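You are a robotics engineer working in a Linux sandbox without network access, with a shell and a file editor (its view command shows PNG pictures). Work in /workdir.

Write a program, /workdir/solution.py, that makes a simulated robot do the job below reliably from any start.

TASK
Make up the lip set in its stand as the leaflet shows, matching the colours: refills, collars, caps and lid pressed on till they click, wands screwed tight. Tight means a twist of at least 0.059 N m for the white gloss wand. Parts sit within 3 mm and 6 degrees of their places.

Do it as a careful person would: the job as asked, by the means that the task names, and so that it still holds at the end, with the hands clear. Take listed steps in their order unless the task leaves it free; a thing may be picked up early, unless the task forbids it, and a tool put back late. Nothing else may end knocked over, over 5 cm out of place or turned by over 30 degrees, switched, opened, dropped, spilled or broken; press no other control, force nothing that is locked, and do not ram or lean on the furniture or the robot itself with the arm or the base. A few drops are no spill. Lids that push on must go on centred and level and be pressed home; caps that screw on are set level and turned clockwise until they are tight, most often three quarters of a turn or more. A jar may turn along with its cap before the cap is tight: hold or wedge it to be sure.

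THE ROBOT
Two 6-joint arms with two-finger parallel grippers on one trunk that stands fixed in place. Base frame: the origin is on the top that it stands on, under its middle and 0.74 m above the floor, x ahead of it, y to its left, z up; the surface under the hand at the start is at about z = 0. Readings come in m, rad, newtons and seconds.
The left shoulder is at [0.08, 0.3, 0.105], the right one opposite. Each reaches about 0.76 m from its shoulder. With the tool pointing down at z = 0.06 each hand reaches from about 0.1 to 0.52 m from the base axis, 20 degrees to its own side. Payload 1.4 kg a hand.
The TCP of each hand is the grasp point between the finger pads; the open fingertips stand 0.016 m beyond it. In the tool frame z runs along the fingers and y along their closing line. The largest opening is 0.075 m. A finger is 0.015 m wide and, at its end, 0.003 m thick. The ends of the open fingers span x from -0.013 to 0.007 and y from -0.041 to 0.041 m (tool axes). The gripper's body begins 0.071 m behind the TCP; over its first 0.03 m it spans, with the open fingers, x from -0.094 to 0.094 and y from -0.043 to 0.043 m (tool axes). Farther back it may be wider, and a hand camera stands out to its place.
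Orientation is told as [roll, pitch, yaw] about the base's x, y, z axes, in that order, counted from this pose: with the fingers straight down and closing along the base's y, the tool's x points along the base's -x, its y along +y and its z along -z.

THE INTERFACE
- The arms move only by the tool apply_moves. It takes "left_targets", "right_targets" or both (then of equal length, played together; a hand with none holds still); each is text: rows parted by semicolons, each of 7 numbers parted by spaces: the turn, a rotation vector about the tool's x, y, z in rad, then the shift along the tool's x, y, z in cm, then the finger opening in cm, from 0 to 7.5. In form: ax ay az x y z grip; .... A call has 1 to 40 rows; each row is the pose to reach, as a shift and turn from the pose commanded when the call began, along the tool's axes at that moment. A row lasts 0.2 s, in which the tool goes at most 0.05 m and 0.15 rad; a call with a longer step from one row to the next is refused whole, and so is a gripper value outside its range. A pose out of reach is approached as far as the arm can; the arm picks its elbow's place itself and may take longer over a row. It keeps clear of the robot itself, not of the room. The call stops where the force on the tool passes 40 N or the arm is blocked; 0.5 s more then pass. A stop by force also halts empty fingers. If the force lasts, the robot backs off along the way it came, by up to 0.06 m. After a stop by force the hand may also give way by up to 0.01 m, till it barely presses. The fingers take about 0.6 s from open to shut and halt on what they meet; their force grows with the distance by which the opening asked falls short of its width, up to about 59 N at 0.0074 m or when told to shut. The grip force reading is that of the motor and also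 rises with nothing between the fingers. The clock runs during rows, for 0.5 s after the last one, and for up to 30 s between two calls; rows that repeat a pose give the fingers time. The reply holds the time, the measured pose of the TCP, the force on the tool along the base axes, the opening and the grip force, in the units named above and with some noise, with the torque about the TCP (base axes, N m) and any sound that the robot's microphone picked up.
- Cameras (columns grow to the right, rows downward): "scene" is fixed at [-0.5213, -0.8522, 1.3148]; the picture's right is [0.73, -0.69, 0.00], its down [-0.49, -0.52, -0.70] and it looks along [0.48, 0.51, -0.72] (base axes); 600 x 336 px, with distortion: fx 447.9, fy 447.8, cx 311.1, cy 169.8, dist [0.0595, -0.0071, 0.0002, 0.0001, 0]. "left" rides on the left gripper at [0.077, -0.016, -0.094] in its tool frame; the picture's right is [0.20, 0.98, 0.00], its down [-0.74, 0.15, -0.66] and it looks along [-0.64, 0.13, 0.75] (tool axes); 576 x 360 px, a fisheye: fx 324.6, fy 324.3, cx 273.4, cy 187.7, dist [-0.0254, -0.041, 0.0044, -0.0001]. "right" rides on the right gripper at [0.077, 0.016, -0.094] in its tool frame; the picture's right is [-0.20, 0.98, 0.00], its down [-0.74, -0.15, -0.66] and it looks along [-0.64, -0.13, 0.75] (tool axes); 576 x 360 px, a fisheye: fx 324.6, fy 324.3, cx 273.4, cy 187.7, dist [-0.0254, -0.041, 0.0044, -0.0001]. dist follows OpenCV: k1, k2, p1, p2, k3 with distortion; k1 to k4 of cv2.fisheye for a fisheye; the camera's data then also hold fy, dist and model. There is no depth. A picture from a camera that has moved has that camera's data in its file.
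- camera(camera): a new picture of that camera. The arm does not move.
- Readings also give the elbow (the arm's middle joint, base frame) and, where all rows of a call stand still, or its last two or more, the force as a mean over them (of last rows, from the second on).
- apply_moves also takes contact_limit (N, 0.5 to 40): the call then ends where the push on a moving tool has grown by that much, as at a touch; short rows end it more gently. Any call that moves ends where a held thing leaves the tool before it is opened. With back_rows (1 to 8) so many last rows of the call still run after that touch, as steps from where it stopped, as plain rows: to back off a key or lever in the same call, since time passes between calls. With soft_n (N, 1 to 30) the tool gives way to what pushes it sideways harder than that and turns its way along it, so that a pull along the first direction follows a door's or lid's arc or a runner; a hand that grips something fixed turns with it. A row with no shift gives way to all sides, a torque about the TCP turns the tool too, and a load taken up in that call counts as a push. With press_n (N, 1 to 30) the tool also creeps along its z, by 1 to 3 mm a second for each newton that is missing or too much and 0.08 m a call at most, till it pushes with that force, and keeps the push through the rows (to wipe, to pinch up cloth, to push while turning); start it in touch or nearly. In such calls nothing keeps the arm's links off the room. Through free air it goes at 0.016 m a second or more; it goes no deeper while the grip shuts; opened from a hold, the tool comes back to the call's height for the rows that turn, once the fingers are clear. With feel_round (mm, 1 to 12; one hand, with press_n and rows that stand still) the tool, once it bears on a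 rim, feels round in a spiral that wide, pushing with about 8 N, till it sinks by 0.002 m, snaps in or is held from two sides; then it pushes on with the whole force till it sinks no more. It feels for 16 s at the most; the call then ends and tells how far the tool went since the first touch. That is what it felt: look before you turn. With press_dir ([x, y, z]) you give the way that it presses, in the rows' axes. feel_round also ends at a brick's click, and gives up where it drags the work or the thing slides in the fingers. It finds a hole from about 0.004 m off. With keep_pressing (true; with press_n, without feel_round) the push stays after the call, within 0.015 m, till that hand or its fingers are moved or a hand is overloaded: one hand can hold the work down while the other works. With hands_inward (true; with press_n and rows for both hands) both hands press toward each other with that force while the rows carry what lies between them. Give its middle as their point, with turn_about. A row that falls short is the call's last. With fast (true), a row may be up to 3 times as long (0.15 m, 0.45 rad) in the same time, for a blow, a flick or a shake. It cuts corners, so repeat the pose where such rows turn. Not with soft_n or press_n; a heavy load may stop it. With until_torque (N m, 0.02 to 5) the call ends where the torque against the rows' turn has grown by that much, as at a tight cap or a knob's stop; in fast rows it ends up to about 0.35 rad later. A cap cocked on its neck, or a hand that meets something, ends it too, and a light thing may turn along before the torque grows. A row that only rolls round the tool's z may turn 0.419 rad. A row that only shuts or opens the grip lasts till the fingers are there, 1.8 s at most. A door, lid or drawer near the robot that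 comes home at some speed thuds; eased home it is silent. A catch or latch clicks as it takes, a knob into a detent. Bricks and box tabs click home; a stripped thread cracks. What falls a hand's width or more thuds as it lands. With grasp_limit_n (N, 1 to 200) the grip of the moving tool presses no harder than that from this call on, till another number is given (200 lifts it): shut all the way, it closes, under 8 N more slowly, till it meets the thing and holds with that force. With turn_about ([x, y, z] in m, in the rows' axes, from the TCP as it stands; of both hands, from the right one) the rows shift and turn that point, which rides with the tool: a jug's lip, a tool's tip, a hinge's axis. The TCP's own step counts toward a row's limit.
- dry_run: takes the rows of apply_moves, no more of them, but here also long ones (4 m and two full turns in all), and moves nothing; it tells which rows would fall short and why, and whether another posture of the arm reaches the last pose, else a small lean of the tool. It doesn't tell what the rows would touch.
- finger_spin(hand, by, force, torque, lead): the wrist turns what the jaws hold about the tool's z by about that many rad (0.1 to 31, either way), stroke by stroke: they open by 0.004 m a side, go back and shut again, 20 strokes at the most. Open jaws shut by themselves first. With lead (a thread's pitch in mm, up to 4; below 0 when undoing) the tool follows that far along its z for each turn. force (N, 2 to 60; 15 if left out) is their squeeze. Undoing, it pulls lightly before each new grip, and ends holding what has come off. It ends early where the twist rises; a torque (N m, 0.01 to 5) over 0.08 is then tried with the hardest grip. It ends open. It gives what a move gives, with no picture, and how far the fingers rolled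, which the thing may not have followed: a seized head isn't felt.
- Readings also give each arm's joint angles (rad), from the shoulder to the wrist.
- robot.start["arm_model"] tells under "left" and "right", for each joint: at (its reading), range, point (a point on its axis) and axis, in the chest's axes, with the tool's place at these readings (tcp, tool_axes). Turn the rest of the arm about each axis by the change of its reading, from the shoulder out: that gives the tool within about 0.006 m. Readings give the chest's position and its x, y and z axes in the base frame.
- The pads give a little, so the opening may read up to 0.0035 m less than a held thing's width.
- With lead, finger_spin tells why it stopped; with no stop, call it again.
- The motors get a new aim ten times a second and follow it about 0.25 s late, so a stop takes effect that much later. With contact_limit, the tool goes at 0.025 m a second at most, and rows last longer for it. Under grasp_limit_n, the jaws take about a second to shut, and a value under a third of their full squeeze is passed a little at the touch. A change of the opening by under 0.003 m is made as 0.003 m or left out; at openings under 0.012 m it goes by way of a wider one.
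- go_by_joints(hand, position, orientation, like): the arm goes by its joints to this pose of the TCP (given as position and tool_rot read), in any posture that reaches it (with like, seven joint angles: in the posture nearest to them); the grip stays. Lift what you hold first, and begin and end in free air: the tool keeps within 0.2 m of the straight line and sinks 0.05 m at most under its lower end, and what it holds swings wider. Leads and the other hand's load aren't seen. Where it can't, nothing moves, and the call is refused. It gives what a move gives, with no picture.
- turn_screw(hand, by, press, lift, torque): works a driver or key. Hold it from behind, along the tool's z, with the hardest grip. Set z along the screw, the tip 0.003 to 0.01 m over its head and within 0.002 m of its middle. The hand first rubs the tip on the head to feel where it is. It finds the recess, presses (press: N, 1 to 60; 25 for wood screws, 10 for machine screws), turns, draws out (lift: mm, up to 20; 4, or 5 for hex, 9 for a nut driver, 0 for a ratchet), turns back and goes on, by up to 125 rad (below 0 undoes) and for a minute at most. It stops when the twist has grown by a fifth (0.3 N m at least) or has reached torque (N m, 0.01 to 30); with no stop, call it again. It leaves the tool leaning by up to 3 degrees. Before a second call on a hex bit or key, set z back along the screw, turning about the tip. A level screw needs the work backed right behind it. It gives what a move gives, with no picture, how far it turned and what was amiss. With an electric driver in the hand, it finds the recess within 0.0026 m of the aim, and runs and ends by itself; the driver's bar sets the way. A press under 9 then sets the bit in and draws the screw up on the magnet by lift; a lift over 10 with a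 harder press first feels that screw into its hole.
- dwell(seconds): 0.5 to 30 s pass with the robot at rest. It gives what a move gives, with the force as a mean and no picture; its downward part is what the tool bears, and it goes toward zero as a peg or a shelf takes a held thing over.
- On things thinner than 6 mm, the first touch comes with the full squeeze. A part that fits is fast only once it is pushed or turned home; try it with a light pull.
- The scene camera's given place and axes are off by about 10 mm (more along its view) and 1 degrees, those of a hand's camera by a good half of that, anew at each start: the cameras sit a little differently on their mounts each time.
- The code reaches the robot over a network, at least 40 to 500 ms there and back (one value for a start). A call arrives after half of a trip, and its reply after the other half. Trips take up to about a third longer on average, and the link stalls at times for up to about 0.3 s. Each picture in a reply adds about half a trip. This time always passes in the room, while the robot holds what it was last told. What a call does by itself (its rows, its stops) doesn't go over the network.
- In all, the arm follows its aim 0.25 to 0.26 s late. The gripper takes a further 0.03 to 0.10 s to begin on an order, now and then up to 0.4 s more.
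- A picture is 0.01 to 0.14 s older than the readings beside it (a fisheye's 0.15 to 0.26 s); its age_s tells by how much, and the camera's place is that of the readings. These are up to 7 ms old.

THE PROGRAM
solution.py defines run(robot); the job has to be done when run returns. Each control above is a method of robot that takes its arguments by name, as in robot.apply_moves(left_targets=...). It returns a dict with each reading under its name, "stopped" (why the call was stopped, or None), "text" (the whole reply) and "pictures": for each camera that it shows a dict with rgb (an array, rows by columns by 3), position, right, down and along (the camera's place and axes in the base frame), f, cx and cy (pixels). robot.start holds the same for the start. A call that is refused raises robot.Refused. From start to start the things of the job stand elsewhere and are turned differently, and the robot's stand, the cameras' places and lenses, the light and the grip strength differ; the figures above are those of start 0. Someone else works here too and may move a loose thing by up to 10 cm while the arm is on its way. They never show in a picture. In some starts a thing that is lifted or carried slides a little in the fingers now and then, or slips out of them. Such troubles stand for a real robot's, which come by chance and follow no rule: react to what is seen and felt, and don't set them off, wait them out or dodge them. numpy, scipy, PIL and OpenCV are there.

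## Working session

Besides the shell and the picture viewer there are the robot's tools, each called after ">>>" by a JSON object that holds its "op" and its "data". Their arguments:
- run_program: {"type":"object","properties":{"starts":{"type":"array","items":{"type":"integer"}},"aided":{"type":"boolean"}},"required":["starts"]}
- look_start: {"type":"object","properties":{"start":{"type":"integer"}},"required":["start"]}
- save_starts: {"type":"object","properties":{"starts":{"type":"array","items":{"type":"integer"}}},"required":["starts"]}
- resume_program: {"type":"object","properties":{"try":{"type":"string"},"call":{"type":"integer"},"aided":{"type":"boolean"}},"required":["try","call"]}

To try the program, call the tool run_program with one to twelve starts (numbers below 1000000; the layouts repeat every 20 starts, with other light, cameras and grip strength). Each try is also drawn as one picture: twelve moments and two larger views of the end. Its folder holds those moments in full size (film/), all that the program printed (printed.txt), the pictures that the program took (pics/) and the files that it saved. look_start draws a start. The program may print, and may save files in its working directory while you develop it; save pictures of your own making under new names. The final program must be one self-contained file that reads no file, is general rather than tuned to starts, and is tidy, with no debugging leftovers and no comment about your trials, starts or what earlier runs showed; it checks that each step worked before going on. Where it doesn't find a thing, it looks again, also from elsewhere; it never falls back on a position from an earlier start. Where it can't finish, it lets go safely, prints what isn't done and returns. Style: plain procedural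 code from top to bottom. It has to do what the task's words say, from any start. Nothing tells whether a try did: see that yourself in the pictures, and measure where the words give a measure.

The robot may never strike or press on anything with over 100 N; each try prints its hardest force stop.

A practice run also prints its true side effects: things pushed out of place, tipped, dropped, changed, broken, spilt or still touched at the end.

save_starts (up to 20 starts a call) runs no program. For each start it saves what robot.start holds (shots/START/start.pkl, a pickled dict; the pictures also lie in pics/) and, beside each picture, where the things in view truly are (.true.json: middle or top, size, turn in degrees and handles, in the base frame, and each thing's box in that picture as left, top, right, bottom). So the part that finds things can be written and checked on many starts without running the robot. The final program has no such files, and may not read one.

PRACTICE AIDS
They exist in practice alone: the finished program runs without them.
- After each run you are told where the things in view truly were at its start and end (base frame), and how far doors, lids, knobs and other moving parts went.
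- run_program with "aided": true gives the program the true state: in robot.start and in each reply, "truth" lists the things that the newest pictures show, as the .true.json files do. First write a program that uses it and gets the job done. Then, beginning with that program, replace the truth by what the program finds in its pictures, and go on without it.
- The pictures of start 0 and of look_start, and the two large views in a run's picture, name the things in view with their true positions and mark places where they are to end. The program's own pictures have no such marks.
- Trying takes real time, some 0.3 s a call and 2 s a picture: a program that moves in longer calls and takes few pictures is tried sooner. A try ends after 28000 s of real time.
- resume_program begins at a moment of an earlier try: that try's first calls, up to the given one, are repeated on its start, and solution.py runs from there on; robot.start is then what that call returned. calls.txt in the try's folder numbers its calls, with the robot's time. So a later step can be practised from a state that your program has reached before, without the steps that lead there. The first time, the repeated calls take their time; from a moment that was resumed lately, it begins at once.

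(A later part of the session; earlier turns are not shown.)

```bash
cd /workdir && cat src/e_find.py
```

```text
# ---------------------------------------------------------------- finding things

# Colours as logarithms: red over green, blue over green, and green over the picture's mean.
TONES = {'gold': (.22, -.52, -.1), 'white': (.05, -.05, .25), 'tray': (-.04, .06, -.55), 'green': (-.21, -.2, .06),
         'pink': (.59, .23, -.5), 'purple': (.54, .6, -1.15), 'red': (1.15, .16, -1.3), 'orange': (.64, -.48, -.57),
         'brown': (.4, -.11, -.94), 'teal': (-.86, 0, -.3), 'stone': (.05, -.04, .7), 'wood': (.13, -.25, .2)}
# The share of a thing's edges that has to show for it to count as found.
ENOUGH = {'stand': .7, 'pot': .55, 'cap': .72, 'lid': .68, 'case': .63, 'tube': .6, 'wand': .72, 'refill': .58,
          'collar': .72}
# How far from the camera things are sought, and how far from its last place a lost one is sought first.
RANGE, ROAM = .38, .2
# Parts that wait in a holder: the height of their foot over the tray, and how much of them it hides.
RACKED = {'wand': (.006, .043), 'refill': (0, .008)}
# Viewpoints, as lookout takes them. The first one shows the stand.
VIEWS = np.array([(.3, 55, 0), (.25, 40, -35), (.2, -5, 35), (.25, 25, 0), (.25, 25, -35),
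                  (.16, 10, 35), (.25, -20, 70), (.25, 10, -35), (.25, 40, 0), (.3, 10, -70)])


def tones_of(pic):
    red, green, blue = np.log(pic.rgb + 8).transpose(2, 0, 1)
    return np.dstack([red - green, blue - green, green - np.log(pic.rgb[..., 1].mean() + 8)])


def likeness(tones, colour):
    spread = (.2 + .24 * abs(TONES[colour][0]), .15 if colour == 'white' else .21,
              1.3 if colour in ('gold', 'tray') else .7)
    return (1 / (1 + (((tones - TONES[colour]) / spread) ** 2).sum(-1) ** 2)).astype(np.float32)


def facing(feet, camera):
    """Axes at each point, x toward the camera and z up."""
    toward = (camera[:3, 3] - feet) * (1, 1, 0)
    toward /= norm(toward, axis=1, keepdims=True)
    return np.stack([toward, np.cross(UP, toward), np.broadcast_to(UP, toward.shape)], 1)


def body_tone(pic, thing):
    """The tone of a coloured part, or None if too little of it shows."""
    camera, foot = camera_of(pic.arm), place_of(thing)[:3, 3]
    points = mapped(inv(camera), foot + colour_points(thing)['own'][0] @ facing(foot[None], camera)[0])
    pixels, others = project(pic, points), [each for each in screens(pic.arm) if each[0] is not thing]
    pixels = pixels[in_picture(pic, pixels) & in_sight(points, None, others)]
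    return np.median(sample(tones_of(pic), pixels), 0) if len(pixels) > 5 else None


def rays_of(pic, pixels):
    flat = (pixels - pic.centre) / pic.focal
    off, angles = np.maximum(norm(flat, axis=-1, keepdims=True), 1e-9), np.linspace(0, 1.3, 131)
    angle = np.interp(off, angles * (1 + angles ** 2 * np.polyval(pic.dist[::-1], angles ** 2)), angles)
    return np.concatenate([flat / off * np.sin(angle), np.cos(angle)], -1)


def unexplained(pic):
    """A map of the pixels that show neither the fingers nor a known thing."""
    pixels = np.stack(np.meshgrid(np.arange(1, pic.size[0], 3), np.arange(1, pic.size[1], 3)), -1)
    free = in_sight(rays_of(pic, pixels).reshape(-1, 3), None, screens(pic.arm)).reshape(pixels.shape[:2])
    free = cv2.erode((free & in_picture(pic, pixels, 1)).astype(np.float32), np.ones((2, 2)))
    return cv2.resize(free, tuple(pic.size), interpolation=cv2.INTER_NEAREST)


def table_grid(step):
    return np.stack(np.meshgrid(np.arange(.06, .58, step), np.arange(-.62, .56, step), indexing='ij'), -1)


def stand_guesses(pic, free):
    """The places where the picture, seen from above, best matches the stand's top with its pockets."""
    step, grid = .004, table_grid(.004)
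    pixels = project(pic, mapped(inv(camera_of(pic.arm)), np.dstack([grid, np.full(grid.shape[:2], top_of('stand'))])))
    bright = sample((2 * likeness(tones_of(pic), 'stone') - 1) * free, pixels) * in_picture(pic, pixels)
    around = np.stack(np.meshgrid(*[np.arange(-36, 37) * step / MM] * 2, indexing='ij'), -1)
    guesses = []
    for yaw in np.arange(0, 360, 6) * DEG:
        own = around @ about(2, yaw)[:2, :2]
        beyond = (abs(own) - PIECES['stand'][0][1:3]).max(2)
        template = np.where(beyond < 0, 1., -1. * (beyond < 24))
        for x, y, width in POCKETS.values():
            template[abs(own - (x, y)).max(2) < width / 2] = -2.
        match = cv2.filter2D(bright.astype(np.float32), -1, (template / abs(template).sum()).astype(np.float32))
        guesses.append((match.max(), upright((*grid.reshape(-1, 2)[match.argmax()], 0), yaw)))
    best = max(guesses, key=lambda guess: guess[0])[1]
    return [best, best @ upright((0, 0, 0), np.pi)]


def colour_points(thing):
    """By colour, points on the side of a part that faces along x, and points just beside it."""
    out = {}
    for form, a, b, foot, top, colour in PIECES[thing.kind]:
        if colour != 'grey' and top * MM > RACKED.get(thing.kind, (0, 0))[1] + .002:
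            on, beside = out.setdefault(colour, ([], []))
            for share in (.2, .5, .8):
                radius, z = a + (b - a) * share * (form == 'round'), foot + (top - foot) * share
                on += [(radius * np.cos(turn), radius * np.sin(turn), z) for turn in (-.7, 0, .7)]
                beside += [(0, side * (radius * (1.4 if form == 'box' else 1) + 3.5), z) for side in (-1, 1)]
            if foot == 0:
                beside += [(1.4 * a + 4, y * a, 0) for y in (-.5, .5)]
    radius = PIECES[thing.kind][-1][2]
    if thing.kind in ('collar', 'cap', 'lid', 'wand'):
        on += [(radius * .85 * np.cos(turn), radius * .85 * np.sin(turn), top) for turn in np.arange(8) * np.pi / 4]
    beside += [(-radius - 4, y * radius, top + 1) for y in (-.5, .5)]
    return {colour: [np.array(points) * MM for points in both] for colour, both in out.items()}


def colour_match(pic, thing, feet, maps, free):
    """How well the colours on and beside a part that stood at each of these points match the picture."""
    camera, shares = camera_of(pic.arm), []
    axes = facing(feet, camera)
    for colour, both in colour_points(thing).items():
        on, beside = (project(pic, mapped(inv(camera), feet[:, None] + points @ axes)) for points in both)
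        shown = np.maximum(sample(free, on).sum(1), .8 * on.shape[1])
        shares.append(sample(maps[colour], on).sum(1) / shown - .8 * sample(maps[colour], beside).mean(1))
    radius = 1.4 * PIECES[thing.kind][-(thing.kind == 'wand')][1] * MM + .008
    around = [(radius * np.cos(turn), radius * np.sin(turn), thing.sunk_to * .8) for turn in np.linspace(-1.2, 1.2, 5)]
    ground = maps['tray'] if thing.kind == 'wand' else np.maximum(maps['tray'], maps['wood'])
    on_ground = sample(ground, project(pic, mapped(inv(camera), feet[:, None] + around @ axes))).mean(1)
    return np.mean(shares[:1] + shares, 0) * on_ground


def part_guesses(pic, thing, maps, free, roam):
    """The points on the table, within roam of where the part was, at which the colours match it best."""
    grid, camera = table_grid(.003), camera_of(pic.arm)
    feet = np.dstack([grid, np.full(grid.shape[:2], TRAY + RACKED.get(thing.kind, (0, 0))[0])])
    colour, (on, _) = next(iter(colour_points(thing).items()))
    middles = project(pic, mapped(inv(camera), feet + on[:, 2].mean() * UP))
    likely = (sample(cv2.dilate(maps[colour], np.ones((7, 7))), middles) > .55) & in_picture(pic, middles, 10)
    likely &= (norm(grid - camera[:2, 3], axis=2) < RANGE) & (grid[..., 0] < world.back)
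    if thing.home is not None:
        likely &= norm(grid - thing.local[:2, 3], axis=2) < roam
    score = np.zeros(likely.shape, np.float32)
    if likely.any():
        score[likely] = colour_match(pic, thing, feet[likely], maps, free)
    peaks = (score > .25) & (score == cv2.dilate(score, np.ones((11, 11))))
    return feet[peaks][np.argsort(-score[peaks])[:8]]


def sighted(pic, thing):
    """Counts a sighting of a thing on the table and notes its tone."""
    thing.sightings += 1
    tone = body_tone(pic, thing) if thing.kind in COLOURS else None
    if tone is not None:
        thing.tones.append(tone)


def sort_colours(kind):
    """Shares out the colours among the loose parts of a kind as their tones match best."""
    parts = [t for t in world.things + world.lost if t.kind == kind and t.parent is None]

    def misfit(colours):
        return sum(norm((np.median(t.tones, 0) - TONES[colour]) / (.3, .12, .6)) ** 2
                   for t, colour in zip(parts, colours) if t.tones)

    for thing, colour in zip(parts, min(permutations([t.colour for t in parts]), key=misfit)):
        thing.colour = colour


def turned_wrong(pic, thing):
    """Whether a square part would fit the picture clearly better at another yaw."""
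    others, twin, scores = [each for each in screens(pic.arm) if each[0] is not thing], Bag(**vars(thing)), []
    for turn in np.array([0, 15, 22, 30, 37, 45, 53, 60, 68, 75]) * DEG:
        twin.local = local_of(thing) @ upright((0, 0, 0), turn) @ inv(twist(world.x[thing.slots]))
        edges = seen_edges(pic, twin, screens_of([twin], camera_of(pic.arm)) + others)
        scores.append(edge_score(pic.sharp, *drawn(pic, twin, edges)[:2]) if len(edges) > 30 else 0)
    return max(scores) > 1.12 * scores[0] > 0


def admit(pic, thing, places, doubt):
    """Fits a lost thing to the picture's edges near the best of some places, and keeps it there if they bear it out."""
    before, trials = (world.x.copy(), world.cov.copy(), thing.local), []
    riders = [t for t in world.lost if rides_on(t, thing)]
    world.things += riders
    nearby = np.zeros((len(world.x), 5))
    nearby[thing.slots][:5] = np.diag(doubt)
    for place in places:
        attach(thing, None, place, [0, 0, .3, .05, .05, .0005 if thing.home is None or thing.kind == 'stand' else .004])
        group = visible_group(pic, [thing])
        if group:
            search(pic, group, nearby, 3)
            trials.append((edge_score(pic.sharp, *drawn(pic, *group[0])[:2]), place, world.x.copy()))
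    thing.support = 0
    if trials:
        _, thing.local, world.x = max(trials, key=lambda trial: trial[0])
        prior, root = world.x.copy(), square_root(world.cov)
        prior[thing.slots] = 0
        for reach_px in (3, 2, 2, 1.5):
            group = visible_group(pic, [thing])
            if group:
                world.cov = refine(pic, group, prior, root, reach_px)
        whole = seen_edges(pic, thing, screens_of([thing], camera_of(pic.arm)))
        thing.support *= min(1, sum(len(edges) for _, edges in group) / (.7 * len(whole) + 1))
    if thing.support < ENOUGH[thing.kind]:
        world.x, world.cov, thing.local = before
        del world.things[-len(riders):]
        return False
    world.lost = [t for t in world.lost if not among(t, riders)]
    sighted(pic, thing)
    return True


def lose(thing):
    """Notes that a thing on the table is not where it was, nor what it carries."""
    thing.local, thing.sightings, thing.tones = local_of(thing), 0, []
    world.x[thing.slots] = 0
    world.lost += [t for t in world.things if rides_on(t, thing)]
    world.things = [t for t in world.things if not rides_on(t, thing)]


def discover(pic, roam=ROAM):
    """Looks through a picture for the things whose places are not known, the plainest kinds first."""
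    free, tones, maps = unexplained(pic), tones_of(pic), {}
    for kind in ENOUGH:
        wanted = [t for t in world.lost if t.kind == kind and t.parent is None]
        if wanted and kind == 'stand':
            if admit(pic, wanted[0], stand_guesses(pic, free), [.03, .03, .04, .004, .004]):
                free = unexplained(pic)
            continue
        for thing in wanted:
            maps = maps or {colour: likeness(tones, colour) for colour in TONES}
            maps['own'] = np.max([maps[colour] for colour in COLOURS.get(kind, ['gold'])], 0)
            thing.sunk_to = RACKED.get(kind, (0, 0))[1]
            yaws = np.arange(5 if kind in SQUARE else 1) * np.pi / 10
            doubt = [.02, .02, .1 * (kind in SQUARE), .002, .002]
            for foot in part_guesses(pic, thing, {colour: each * free for colour, each in maps.items()}, free, roam):
                if admit(pic, thing, [upright(foot, yaw) for yaw in yaws], doubt):
                    free = unexplained(pic)
                    break


def astray(pic, thing):
    """Whether a picture shows that a thing on the table does not stand as thought."""
    return among(thing, pic.missing) or (thing.kind in SQUARE and turned_wrong(pic, thing))


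def take_stock(pic, roam):
    """Counts the things that a picture bears out, gives up those that it doesn't, and looks for the lost ones."""
    for thing in pic.shown + pic.missing:
        if thing.parent is None and norm((place_of(thing) - camera_of(pic.arm))[:2, 3]) < RANGE:
            if astray(pic, thing) or (thing.sightings < 2 and thing.support < .4):
                lose(thing)
            elif thing.support > .75 * ENOUGH[thing.kind]:
                sighted(pic, thing)
    discover(pic, roam)
    for kind in COLOURS:
        sort_colours(kind)
    # The leaflet stands just behind the row of caps and wands; what seems to be beyond that is printed on it.
    row = [place_of(t)[0, 3] for t in things_of('cap') + things_of('wand') if t.home is None]
    if len(row) > 2:
        world.back = np.median(row) + .065
    for thing in [t for t in world.things if t.home is None and place_of(t)[0, 3] > world.back]:
        lose(thing)


def unsure():
    return [thing for thing in world.things + world.lost if thing.sightings < 2]


def look_around():
    """Looks from one viewpoint after another, first near where things were, till every thing has been seen twice."""
    for shift, roam in ((0, ROAM), (world.dice.uniform((0, -15, -20), (.015, 15, 20)), np.inf)):
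        views = [(arm, lookout(arm, *view))
                 for half in np.split(VIEWS + shift, 2) for arm in world.arms for view in half]
        places = [place_of(t)[:2, 3] for t in unsure() if t.sightings or t.home is not None]
        if places:
            views.sort(key=lambda each: norm(mapped(each[1], (-.07, 0, .1))[:2] - places, axis=1).min())
        for arm, tool in views:
            if not unsure():
                return
            park(other_arm(arm))
            travel(arm, tool)
            take_stock(look(arm), roam)
            note('view', arm.name, tool[:3, 3], 'known', len(world.things), 'unsure', [label(t) for t in unsure()][:4])  # dev
    if unsure():
        raise Setback('not found: ' + ', '.join(map(label, unsure())))


def list_things():
    for kind in PIECES:
        for colour in COLOURS.get(kind, [PIECES[kind][0][5]] * (1 if kind in ('stand', 'lid') else 3)):
            world.lost.append(Bag(kind=kind, colour=colour, slots=new_slots(np.zeros(6)), parent=None, local=np.eye(4),
                                  home=None, sunk_to=0., support=0., sightings=0, alarms=0, failures=0,
                                  tones=[], twists=[]))
    world.stand = world.lost[0]


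def note_homes():
    """Notes where the things stood at first, and points on the leaflet that leans back behind them."""
    for thing in world.things:
        thing.home = place_of(thing)
    middle = np.mean([t.home[1, 3] for t in things_of('cap') + things_of('wand')])
    world.leaflet = np.array([(world.back + .01 + .55 * z, middle + y, z)
                              for z in np.arange(0, .2, .02) for y in np.arange(-.24, .25, .02)])


def watch(arm, spot):
    """Looks, and gives up the step if a thing near a spot is not where it was."""
    pic = look(arm)
    near = [t for t in pic.shown + pic.missing if t.parent is None and norm(place_of(t)[:2, 3] - spot[:2]) < .16]
    moved = [t for t in near if (t.kind == 'stand' or t.alarms < 3) and astray(pic, t)]
    for thing in moved:
        thing.alarms += 1
        lose(thing)
    if moved:
        discover(pic)
        raise Setback(f'the {label(moved[0])} is not where it was')
    return pic


def approach(arm, goal):
    """Travels to the pose that a function gives, with a look at that place before going down."""
    tool = goal()
    back = (cruise(arm) - tool[2, 3]) / -tool[2, 2]
    if back > .02:
        travel(arm, reachable_pose(arm, mapped(tool, (0, 0, -back)), yaw_of(tool), tilt_of(tool)))
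        watch(arm, tool[:3, 3])
    travel(arm, goal())
```

```bash
cd /workdir && cat src/f_work.py src/dev.py e18.py mk.sh final.sh
```

```text
# ---------------------------------------------------------------- picking up and putting down

def clearing(kind):
    """How far the hand rises from its grip till the fingertips are over the part."""
    return top_of(kind) - GRIPS[kind][0] * MM + .01


def rise(arm, height):
    tool = tool_of(arm)
    glide(arm, reachable_pose(arm, tool[:3, 3] + height * UP, yaw_of(tool), tilt_of(tool)), .008)


def close_in(arm, thing, yaw, tilt):
    """Brings the open fingers round a thing, looking at it on the way."""
    def grasp(height):
        return raised(square_to(place_of(thing), yaw, thing.kind) @ grip_of(thing.kind, tilt), height)

    park(other_arm(arm))
    arm.opening = open_width(thing.kind)
    approach(arm, lambda: grasp(clearing(thing.kind)))
    for height, within in ((clearing(thing.kind), 3 * MM), (.003, 2 * MM)):
        reach(arm, grasp(height), within, .012)
        pic = watch(arm, place_of(thing)[:3, 3])
        note('pick h', height * 1e3, 'miss', untwist(inv(tool_of(arm)) @ grasp(height)) * 1e3, 'sup', float(thing.support))  # dev
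        if thing.parent is None and not among(thing, pic.shown):
            lose(thing)
            raise Setback(f'the {label(thing)} does not show')
    reach(arm, grasp(0))


def pick(arm, thing, yaw, tilt):
    """Grips a thing, which centres it and squares it between the fingers, and lifts it."""
    close_in(arm, thing, yaw, tilt)
    set_fingers(arm, 0, grasp_limit_n=30)
    note('closed gap', arm.gap * 1e3, 'force', world.reply[f'{arm.name}_grip_force'])  # dev
    if not has_hold(arm, thing):
        lose(thing)
        raise Setback(f'the fingers missed the {label(thing)}')
    lift, local = lift_of(thing), inv(tool_of(arm)) @ place_of(thing)
    squared = pose(local[:3, 3] * [1, 0, 1], about(1, np.arctan2(-local[0, 2], -local[2, 2])) @ DOWN)
    attach(thing, arm, squared, [.008, .012, .008, .0006, .0003, .0007], pose(PAD))
    arm.held, arm.tilt, arm.regrip, thing.sunk_to = thing, tilt, False, 0.
    glide(arm, raised(tool_of(arm), lift), .006)
    check_grip(arm)


def has_hold(arm, thing):
    return abs(arm.gap / MM + .8 - GRIPS[thing.kind][1]) < 2


def check_grip(arm):
    if not has_hold(arm, arm.held):
        raise Setback(f'the {label(arm.held)} has left the fingers')


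def look_at_load(arm, spot):
    """Checks the grip and looks at the held thing, which may have slid on its way."""
    check_grip(arm)
    loosen(arm.held, [.004, .03, .004, .001, .0001, .002], pose(PAD))
    watch(arm, spot)


def holding_pose(thing, place):
    return place @ inv(local_of(thing))


def pushing_aim(arm, q, way, point, force):
    """The aim that takes the joints to q, each going its way, while a point on the tool pushes with a force."""
    return q + arm.lead.mean(0) + way * (arm.lead[1] - arm.lead[0]) / 2 + force @ levers(arm, point) / STIFFNESS


def bear_down(arm, place, force):
    """Steers the held thing to a place while pushing it down with a force."""
    q, lower = (joints_for(arm, holding_pose(arm.held, raised(place, height))) for height in (0, -.002))
    way = np.clip((lower - arm.q) / .005, -1, 1)
    return send(arm, np.linspace(arm.aim, pushing_aim(arm, q, way, place[:3, 3], -force * UP), 3)[1:])


def put_down(arm, spot):
    """Stands the held thing on a free spot; a wand goes back into its rack."""
    thing = arm.held
    depth = RACKED['wand'][1] * (thing.kind == 'wand')
    park(other_arm(arm))
    approach(arm, lambda: holding_pose(thing, raised(spot, depth + .012)))
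    look_at_load(arm, spot[:3, 3])
    reach(arm, holding_pose(thing, raised(spot, depth + .003)), 1.5 * MM, .006)
    for _ in range(8 + int(depth / .002)):
        height = place_of(thing)[2, 3] - spot[2, 3]
        bear_down(arm, raised(spot, height - .003), 0)
        if height - .0007 < place_of(thing)[2, 3] - spot[2, 3] < .002:
            break
    note('put down', untwist(inv(spot) @ place_of(thing)) * 1e3)  # dev
    if place_of(thing)[2, 3] > spot[2, 3] + .007:
        raise Setback(f'the {label(thing)} does not come down')
    send(arm, [resting_aim(arm)])
    set_fingers(arm, open_width(thing.kind))
    place = upright((*place_of(thing)[:2, 3], spot[2, 3]), yaw_of(place_of(thing)))
    attach(thing, None, place, [0, 0, .03, .002, .002, .0003])
    arm.held, thing.sunk_to = None, depth
    unsettle(arm, JOLT)
    rise(arm, clearing(thing.kind))
    watch(arm, spot[:3, 3])


def set_aside(arm):
    """Stands what the hand holds on the handiest free spot."""
    thing = arm.held
    spots = sorted(free_spots(), key=lambda spot: norm(spot[:2] - thing.home[:2, 3]))[:6]
    options = [(*best_yaws(arm, thing, upright(spot, 0), None, [arm.tilt])[0], spot)
               for spot in ([thing.home[:3, 3]] if thing.kind == 'wand' else spots)]
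    cost, yaw, spot = min(options, key=lambda option: option[0], default=(np.inf, 0, None))
    if cost > TOO_COSTLY:
        raise Setback(f'there is no room to put down the {label(thing)}')
    put_down(arm, upright(spot, yaw))


def mislay(thing):
    """Notes that a part has left the fingers or its holder and has to be looked for on the table."""
    attach(thing, None, upright((*place_of(thing)[:2, 3], TRAY), 0), np.zeros(6))
    lose(thing)


# ---------------------------------------------------------------- setting in

JOLT = np.array([3, 6, 6, 6, 4, 3]) * 1e-3
# Where to set a part down on the mouth, try after try: so many mm further back and to the side.
LANDINGS = ((0, 0), (.7, 0), (1, 1.2), (1, -1.2), (-1, 0), (2.5, 0), (1.5, 2.4), (1.5, -2.4))
# A square part would stick on the first wall that it meets, so it is pushed toward each of the two in turn.
SWINGS = np.array([30, -30, 0]) * DEG


def aim_at(arm, spot):
    """Turns the wrist till the held thing's foot will land on a spot when the shoulder alone lowers it."""
    for _ in range(3):
        foot = place_of(arm.held)[:3, 3]
        lever = levers(arm, foot)
        landing = np.eye(3)[:2] - np.outer(lever[:2, 1] / lever[2, 1], UP)
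        miss = landing @ (spot - foot)
        if norm(miss) < .7 * MM:
            break
        change = np.zeros(6)
        change[3:5] = np.linalg.solve(landing @ lever[:, 3:5], miss)
        change *= abs(change) > .002
        goal = arm.q + change
        follow(arm, [goal - .014 * (change != 0)] * 2 + [goal])


def slip_in(arm, mouth, low, length):
    """Sets the leaning thing down on the mouth, slides it by a length or till its low edge catches, and rights it."""
    thing = arm.held
    fit, foot = FITS[thing.kind], place_of(thing)[:3, 3]
    rel = lambda: untwist(inv(mouth) @ place_of(thing)) * 1e3  # dev
    lever = levers(arm, foot)
    sweep = (-low if fit.ring else low) * (fit.lean > 0)
    shoulder, sliding = np.eye(6)[1], np.zeros((6, 3))
    sliding[[1, 3, 4]] = inv(lever[:, [1, 3, 4]])
    down = arm.q + shoulder * (mouth[2, 3] - foot[2] - .001) / lever[2, 1]
    aims = [pushing_aim(arm, q, shoulder, foot, 0 * UP) for q in np.linspace(arm.q, down, 4)]
    aims += [pushing_aim(arm, down, shoulder, foot, -force * UP) for force in (.6, 1.2, 2, 2)]
    push = np.zeros(3)
    for turn in SWINGS if thing.kind in SQUARE else [0]:
        toward = about(2, turn) @ sweep
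        way = np.where(shoulder, 1, np.clip(.6 * sliding @ toward, -1, 1))
        for push in np.linspace(push, toward, 4 if push.any() else 8):
            aims.append(pushing_aim(arm, down + length * sliding @ push, way, foot, 1.8 * push - 2 * UP))
        aims += aims[-1:]
    send(arm, aims)
    note('   slid', rel(), world.reply[f'{arm.name}_ft_force'])  # dev
    caught, shares = pose(place_of(thing)[:3, 3], mouth[:3, :3]), np.linspace(0, 1, 7)[1:]
    path = [joints_for(arm, holding_pose(thing, raised(leaning(caught, low, fit.lean * (1 - k)), -.003 * k)))
            for k in shares]
    way = np.clip((path[-1] - arm.q) / .01, -1, 1)
    aims = [pushing_aim(arm, q, way, foot, 1.5 * (1 - k * k) * sweep - 1.5 * UP) for q, k in zip(path, shares)]
    send(arm, aims + aims[-1:] + [resting_aim(arm, path[-1])])
    note('   righted', rel(), world.reply[f'{arm.name}_ft_force'])  # dev


def jolted(arm, holder):
    """Adds the doubt that comes of a touch: the arm flexes, and the holder shifts within its play."""
    unsettle(arm, JOLT)
    if holder.kind != 'stand':
        loosen(holder, [.02, .02, .02, .0003, .0003, 0])
        holder = holder.parent
    loosen(holder, [0, 0, .003, .0004, .0004, 0])
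    if arm.held:
        loosen(arm.held, [.003, .02, .003, .0004, .0001, .0006], pose(PAD))


def enter(arm, holder, yaw):
    """Brings the held thing's foot into or round its holder's mouth."""
    thing, fit = arm.held, FITS[arm.held.kind]

    def mouth():
        return square_to(place_of(holder) @ mouth_on(holder, thing), yaw, thing.kind)

    def poised():
        return holding_pose(thing, raised(leaning(mouth(), low, fit.lean), fit.over))

    def observe():
        check_grip(arm)
        watch(arm, mouth()[:3, 3])

    rel = lambda: untwist(inv(mouth()) @ place_of(thing)) * 1e3  # dev
    before = local_of(thing)  # dev
    low, errors = low_side(arm, mouth(), thing.kind), [np.zeros(3)]
    loosen(thing, [.004, .03, .004, .001, .0001, .002], pose(PAD))
    approach(arm, poised)
    look_at_load(arm, mouth()[:3, 3])
    note('over', rel(), 'in hand', untwist(inv(before) @ local_of(thing)) * 1e3, 'sup', float(thing.support), float(holder.support))  # dev
    reach(arm, poised(), 2.5 * MM)
    for back, across in np.array(LANDINGS) * MM + (fit.back, 0):
        aside = back * (low if fit.ring else -low) + across * np.cross(UP, low) + np.mean(errors[-3:], 0)
        lever = levers(arm, mouth()[:3, 3])[:, 1]
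        hover = pose(aside + lever * .0065 / lever[2]) @ leaning(mouth(), low, fit.lean)
        reach(arm, holding_pose(thing, hover), 2 * MM, .008)
        observe()
        if joint_room(joints_for(arm, holding_pose(thing, mouth()))) < -.06:
            raise Setback(f'the {label(thing)} has turned in the fingers')
        aim_at(arm, mouth()[:3, 3] + aside)
        note('  hover', rel(), 'sup', float(thing.support), float(holder.support), versus(thing, holder))  # dev
        slip_in(arm, mouth(), low, back + .0055)
        if fit.clicks and world.clicked:
            note('ENTERED', label(thing), 0)  # dev
            return
        jolted(arm, holder)
        observe()
        note('   seen', rel(), float(thing.support), float(holder.support), versus(thing, holder))  # dev
        depth = mouth()[2, 3] - place_of(thing)[2, 3]
        if depth > .003:
            note('ENTERED', label(thing), LANDINGS.index((round((back - fit.back) / MM, 1), round(across / MM, 1))))  # dev
            return
        # The thing stands on the rim, so the depth that seems to show is the camera's error along its line of sight.
        sight = (place_of(thing) - camera_of(arm))[:3, 3]
        errors.append(sight * (1, 1, 0) / -sight[2] * np.clip(depth, -.002, .002))
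        glide(arm, holding_pose(thing, upright(place_of(thing)[:3, 3] + (depth + .009) * UP, yaw_of(mouth()))), .004)
        jolted(arm, holder)
        observe()
    raise Setback(f'the {label(thing)} would not go in')


def seat_of(holder, thing):
    """Where a push brings the thing, in its holder's frame: a wand to the top of the thread, all else home."""
    return raised(mouth_on(holder, thing), THREAD * (thing.kind == 'wand') - FITS[thing.kind].depth)


def over_seat(thing, holder):
    return (place_of(thing) - place_of(holder) @ seat_of(holder, thing))[2, 3]


def press_home(arm, holder):
    """Pushes the held thing down: ever harder till it clicks, or else to its seat, rocking it where it catches."""
    thing, fit, force, catches, rocking = arm.held, FITS[arm.held.kind], 1.5, 0, False
    pocket = place_of(world.stand) @ mouth_on(world.stand, thing if holder is world.stand else holder)
    axis = upright((*pocket[:2, 3], 0), yaw_of(place_of(thing)))
    for _ in range(40):
        height, sway = place_of(thing)[2, 3], about(2, 2.8 * catches) @ (.006 * rocking, 0, 0)
        reply = bear_down(arm, pose(sway) @ raised(axis, height - .004), force)
        note('   sink F', force, 'short', over_seat(thing, holder) * 1e3, 'off', untwist(inv(axis) @ place_of(thing))[:5] * 1e3, 'F', reply[f'{arm.name}_ft_force'], reply['stopped'], 'SNAP' * world.clicked, 'ROCK' * int(rocking))  # dev
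        if fit.clicks and world.clicked:
            break
        stalled = bool(reply['stopped']) or height - place_of(thing)[2, 3] < .001
        rocking = stalled and force >= fit.push
        if rocking and (fit.clicks or catches == 8 or not .002 < over_seat(thing, holder) < .012):
            break
        catches += rocking
        force = min(fit.push, force + stalled * min(force, 3))
    send(arm, np.linspace(arm.aim, resting_aim(arm), 4 + int(force / 4))[1:])
    note('   eased', over_seat(thing, holder) * 1e3, world.reply[f'{arm.name}_ft_force'])  # dev
    if fit.clicks:
        if not world.clicked:
            thing.failures += 1
            raise Setback(f'the {label(thing)} did not click')
        return
    check_grip(arm)
    jolted(arm, holder)
    look(arm)
    note('  pressed', over_seat(thing, holder) * 1e3, float(thing.support), versus(thing, holder))  # dev
    if over_seat(thing, holder) > .004:
        raise Setback(f'the {label(thing)} is stuck on its way')


def let_go(arm, holder):
    """Opens the fingers from the thing, which then rides on the holder."""
    thing = arm.held
    turn = yaw_of(place_of(thing)) - yaw_of(place_of(holder))
    send(arm, [resting_aim(arm)])
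    set_fingers(arm, open_width(thing.kind))
    play = [.02, .02, .02, .0005, .0005, .0015] if holder.kind == 'stand' else [.01, .01, 0, .0002, .0002, .0015]
    attach(thing, holder, square_to(seat_of(holder, thing), turn, thing.kind), play)
    arm.held = None
    jolted(arm, holder)


def check_fitted(arm, thing):
    """Lifts the open hand off a fitted part and makes sure that the part has stayed on its holder."""
    missing = []
    for _ in range(3):
        rise(arm, clearing(thing.kind))
        pic = look(arm)
        if among(thing, pic.shown):
            note('left', thing.kind, untwist(inv(seat_of(thing.parent, thing)) @ local_of(thing)) * 1e3, float(thing.support), versus(thing, thing.parent))  # dev
            return
        missing += pic.missing
    if among(thing, missing):
        mislay(thing)
        raise Setback(f'the {label(thing)} has not stayed in its place')


# ---------------------------------------------------------------- screwing

STROKE = np.linspace(50, -50, 19) * DEG


def plan_stroke(wand):
    """The arm, the tilt and the yaws with which a wand is best turned."""
    foot, options = place_of(wand)[:3, 3], []
    for arm in world.arms:
        scene = surroundings(arm, wand, wand.parent, foot)
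        for tilt, yaw in product(TILTS[2:], bearing(arm, foot) + np.arange(-45, 46, 15) * DEG):
            tools = [upright(foot, yaw + turn) @ grip_of('wand', tilt) for turn in STROKE[::6]]
            cost = sum(pose_cost(arm, [tool, tool], tool[:3, 3], *scene) for tool in tools)
            options.append((cost + tilt_cost(tilt), arm, tilt, yaw))
    cost, arm, tilt, yaw = min(options, key=lambda option: option[0])
    note('stroke plan', arm.name, cost, tilt / DEG, (yaw - bearing(arm, foot)) / DEG)  # dev
    if cost == np.inf:
        raise Setback('there is no room to turn the wand')
    return arm, tilt, yaw + STROKE


def stroke(arm, wand, tilt, yaws):
    """Turns the open hand back, grips the wand and turns it clockwise. Notes the twists halfway and at the end."""
    def grasp(yaw):
        return upright(place_of(wand)[:3, 3], yaw) @ grip_of('wand', tilt)

    turn = wrapped(yaw_of(tool_of(arm)) - yaws[0])
    follow(arm, [joints_for(arm, grasp(yaws[0] + rest)) for rest in np.linspace(turn, 0, 2 + int(abs(turn) / .125))])
    watch(arm, place_of(wand)[:3, 3])
    reach(arm, grasp(yaws[0]))
    set_fingers(arm, 0, grasp_limit_n=20)
    if not has_hold(arm, wand):
        raise Setback('the fingers missed the wand')
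    path = np.array([joints_for(arm, raised(grasp(yaw), -.001)) for yaw in yaws])
    ways = np.clip(np.gradient(path, axis=0) / .002, -1, 1)
    aims = [pushing_aim(arm, q, way, grasp(0)[:3, 3], -1.5 * UP) for q, way in zip(path, ways)]
    wand.twists.append([send(arm, half)[f'{arm.name}_moment'][2] for half in (aims[:10], aims[10:])])
    note('  stroke', np.array(wand.twists[-1]), 'lag', (arm.q - path[-1]) * 1e3, 'short', over_seat(wand, wand.parent) * 1e3, float(wand.support), versus(wand, wand.parent))  # dev
    send(arm, [resting_aim(arm, path[-1])])
    set_fingers(arm, .03)
    jolted(arm, wand.parent)
    wand.local = raised(wand.local, -np.clip(over_seat(wand, wand.parent) + THREAD, 0, .0007))
    loosen(wand, [0, 0, 0, 0, 0, .0007])


def screw_tight(colour):
    """Turns a tube's wand till it resists a whole stroke by well over the twist that counts as tight."""
    wand = fitted('wand', colour)
    arm, tilt, yaws = plan_stroke(wand)
    close_in(arm, wand, yaws[0], tilt)
    for _ in range(14):
        stroke(arm, wand, tilt, yaws)
        if min(wand.twists[-1]) > np.median(wand.twists[:5]) + 1.7 * TIGHT:
            rise(arm, clearing('wand'))
            note('tight', len(wand.twists), float(np.median(wand.twists[:5])), min(wand.twists[-1]))  # dev
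            return
    raise Setback('the wand does not get tight')


# ---------------------------------------------------------------- the job

def fetch(thing, holder):
    """Gets a thing into a hand that can fit it, if need be by way of the other one."""
    for _ in range(3):
        move = plan(thing, holder)
        note('====', label(thing), label(holder), move.arm.name, 'tilt', move.tilt / DEG, 'cost', move.cost, 'spot', move.spot)  # dev
        pick(move.arm, thing, move.pick_yaw, move.tilt)
        if move.spot is None:
            return move.arm
        put_down(move.arm, upright(move.spot, move.put_yaw))
    raise Setback(f'there is no room to handle the {label(thing)}')


def fit_part(kind, colour):
    """Fits the part of a kind that belongs at the pocket of a colour. One that fails is set down and taken anew."""
    if fitted(kind, colour):
        return
    for arm in world.arms:
        if arm.held and arm.regrip:
            set_aside(arm)
    holder = holder_for(kind, colour)
    arm = next((arm for arm in world.arms if arm.held), None) or fetch(part_for(kind, colour), holder)
    thing, world.clicked = arm.held, False
    park(other_arm(arm))
    cost, yaw = best_yaws(arm, thing, place_of(holder) @ mouth_on(holder, thing), holder, [arm.tilt])[0]
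    try:
        if cost > TOO_COSTLY:
            raise Setback(f'the {label(thing)} cannot be fitted as it is held')
        checkpoint()  # dev
        enter(arm, holder, yaw)
        press_home(arm, holder)
    except Setback:
        if not unsure():
            arm.regrip = kind != 'wand' or cost > TOO_COSTLY
        raise
    let_go(arm, holder)
    check_fitted(arm, thing)


def back_off():
    """Lifts both hands clear of the things, and notes what has left them."""
    for arm in world.arms:
        if arm.held and not has_hold(arm, arm.held):
            mislay(arm.held)
            arm.held = None
        if not arm.held and arm.opening == 0:
            set_fingers(arm, min(.075, max(arm.gap, .018) + .014))
        if tool_of(arm)[2, 3] < cruise(arm) - .01:
            rise(arm, cruise(arm) - tool_of(arm)[2, 3])
        if arm.adrift:
            take_command(arm)


def clear_hands():
    """Sets down what the hands hold and takes them out of the way."""
    for arm in world.arms:
        if arm.held:
            set_aside(arm)
        park(arm)


def persist(name, step, *arguments, tries=10, seek=True):
    """Tries a step till it works, each time first finding the things that have gone astray. Tells whether it did."""
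    for _ in range(tries):
        try:
            back_off()
            if seek:
                look_around()
            step(*arguments)
            checkpoint()  # dev
            return True
        except (Setback, world.robot.Refused) as trouble:
            print(f'{name}: {trouble}')
            note('SETBACK', trouble); checkpoint()  # dev
    return False


def steps():
    """The leaflet's steps in their order: a name, a function and its arguments."""
    yield 'finding the parts', note_homes
    for kind, fit in FITS.items():
        for colour in COLOURS[kind if fit.holder == 'stand' else fit.holder]:
            yield f'{kind} at the {colour} pocket', fit_part, kind, colour
            if kind == 'wand':
                yield f'screwing the wand at the {colour} pocket', screw_tight, colour


def run(robot):
    wake(robot)
    list_things()
    to_do = list(steps())
    while to_do and persist(*to_do[0]):
        del to_do[0]
    persist('clearing the hands', clear_hands, tries=3, seek=False)
    print('Not done: ' + '; '.join(step[0] for step in to_do) if to_do else 'The lip set is made up.')


# ---- development harness
import pickle, time, sys, traceback
np.set_printoptions(precision=2, suppress=True, linewidth=200)
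CALLS = []
LOGF = []
def note(*a):
    s = ' '.join(('%.2f' % x) if isinstance(x, float) else str(x) for x in a)
    LOGF.append('[%d %.0fs] ' % (len(CALLS) + getattr(world, 'call0', 0), getattr(world, 'reply', {}).get('time_s', 0)) + s)
    if getattr(world, 'echo', False): print(LOGF[-1])
class Recorder:
    def __init__(s, robot, keep=False): s.robot, s.start, s.Refused, s.keep = robot, robot.start, robot.Refused, keep
    def __getattr__(s, name):
        def call(**k):
            r = getattr(s.robot, name)(**k)
            q = dict(r)
            if not s.keep and q.get('pictures'): q['pictures'] = {n: {a: b for a, b in p.items() if a != 'rgb'} for n, p in q['pictures'].items()}
            CALLS.append((name, k, q)); return r
        return call
def dump():
    pickle.dump((world.robot.start, CALLS), open('calls.pkl', 'wb')); open('log.txt', 'w').write('\n'.join(LOGF) + '\n')
def overlay(pic,things=None,s=2,box=None):
    box=box or (0,0,576,360); x0,y0,x1,y1=box
    im=cv2.resize((255*(pic.rgb[y0:y1,x0:x1,::-1]/255.)**.75).astype(np.uint8),None,fx=s,fy=s,interpolation=cv2.INTER_CUBIC)
    for t,e in visible_group(pic,things or world.things):
        uv=drawn(pic,t,e)[0]; col=(255,255,0) if t.kind=='arm' or t.support>=.35 else (0,0,255)
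        for u,v in uv: cv2.circle(im,(int((u-x0+.5)*s*8),int((v-y0+.5)*s*8)),7,col,-1,cv2.LINE_AA,3)
    return np.ascontiguousarray(im[::-1,::-1])
def show(pic):
    if not getattr(world, 'overlays', False): return
    cv2.imwrite('o%04d.jpg' % (len(CALLS) + getattr(world, 'call0', 0)), overlay(pic, s=3), [cv2.IMWRITE_JPEG_QUALITY, 88])
def checkpoint():
    n = len(CALLS) + getattr(world, 'call0', 0)
    d = {k: v for k, v in world.__dict__.items() if k not in ('robot', 'reply')}
    pickle.dump(d, open('state%04d.pkl' % n, 'wb')); note('checkpoint', n)
def restore(robot, path, keep=False):
    world.__dict__.update(pickle.load(open(path, 'rb'))); world.robot = Recorder(robot, keep)
    world.call0 = int(path[-8:-4]); read(robot.start)
def seed_truth(robot):
    c = [t for p in [robot.start['truth']] for t in (p['things'] if isinstance(p, dict) else p) if 'stand' in t['name']][0]['centre']
    s = min(LAYOUTS, key=lambda s: norm(np.array(LAYOUTS[s][0][2][:2]) - c[:2]))
    for k, col, (x, y, z, yaw) in LAYOUTS[s]:
        t = new_thing(k, col, upright((x, y, z), yaw), [0, 0, .02, .001, .001, .0003]); t.sunk_to = {'wand': .043, 'refill': .008}.get(k, 0)
    return s
def find(kind, colour=None):
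    return [t for t in world.things if t.kind == kind and colour in (None, t.colour)]
_look = look
def look(arm, pic=None):
    global take_picture
    if pic is None and getattr(world, 'keep_states', True):
        n = len(CALLS) + getattr(world, 'call0', 0) + 1
        d = {k: v for k, v in world.__dict__.items() if k not in ('robot', 'reply')}; d['cov'] = d['cov'].astype(np.float32)
        pickle.dump(d, open('pre%04d.pkl' % n, 'wb'))
    t0 = time.process_time(); keep = take_picture; given = pic
    if given is not None: take_picture = lambda a: given
    try: pic = _look(arm)
    finally: take_picture = keep
    note('      look', arm.name, 'share', float(pic.share), '*' * (pic.trials - 1), 'missing', ['%s %.2f' % (label(t), t.support) for t in pic.missing], 'held', float(arm.held.support) if arm.held else '', 'cpu', time.process_time() - t0)
    return pic
def truths():
    for n, k, r in CALLS[::-1][:1]:
        t = r.get('truth')
        if t: return t['things'] if isinstance(t, dict) else t
    return []
def true_of(thing):
    c = place_of(thing) @ [0, 0, top_of(thing.kind) / 2, 1]
    T = [x for x in truths() if x['name'].split()[-1] == thing.kind and (thing.kind not in COLOURS or thing.colour in x['name'])]
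    return min(T, key=lambda x: norm(x['centre'] - c[:3])) if T else None
def versus(thing, holder):
    a, b = true_of(thing), true_of(holder)
    if not a or not b: return ''
    mid = lambda t: mapped(place_of(t), (0, 0, top_of(t.kind) / 2))
    stand = world.stand; s = true_of(stand)
    turn = wrapped(s['yaw'] * DEG - yaw_of(place_of(stand)), np.pi) if s else 0
    return 'ERR %s tilt %d' % ((about(2, turn) @ (mid(thing) - mid(holder)) - (np.array(a['centre']) - b['centre'])) * 1e3, a['tilt'])
def tr(near, r=.012):
    t = world.reply.get('truth'); t = t['things'] if isinstance(t, dict) else t
    c = place_of(near)[:2, 3]
    return ' '.join('%s(%d,%d,%d t%d y%d)' % (x['name'].split()[-1], *np.round(np.r_[x['centre'][:2], x['foot_top_z'][0]] * 1e3), x['tilt'], x['yaw']) for x in t or [] if norm(x['centre'][:2] - c) < r and 'stand' not in x['name'])
def new_thing(kind, colour, place, spread):
    thing = Bag(kind=kind, colour=colour, slots=new_slots(np.zeros(6)), done=False, sunk_to=0., support=1., home=place, sightings=2, failures=0, tones=[], alarms=0, twists=[])
    attach(thing, None, place, spread)
    world.things.append(thing)
    return thing


_run = run
def run(robot):
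    try: _run(Recorder(robot))
    except Exception as e: print(repr(e)); note(traceback.format_exc())
    finally: dump()
#!/bin/bash
cat src/[a-z]_*.py src/dev.py src/layouts.py $1 > solution.py && python -m pyflakes solution.py 2>/dev/null | grep -i undefined; python -c "import ast;ast.parse(open('solution.py').read())"
#!/bin/bash
cat src/[a-z]_*.py | grep -v '# dev$' > ${1:-solution.py}
```

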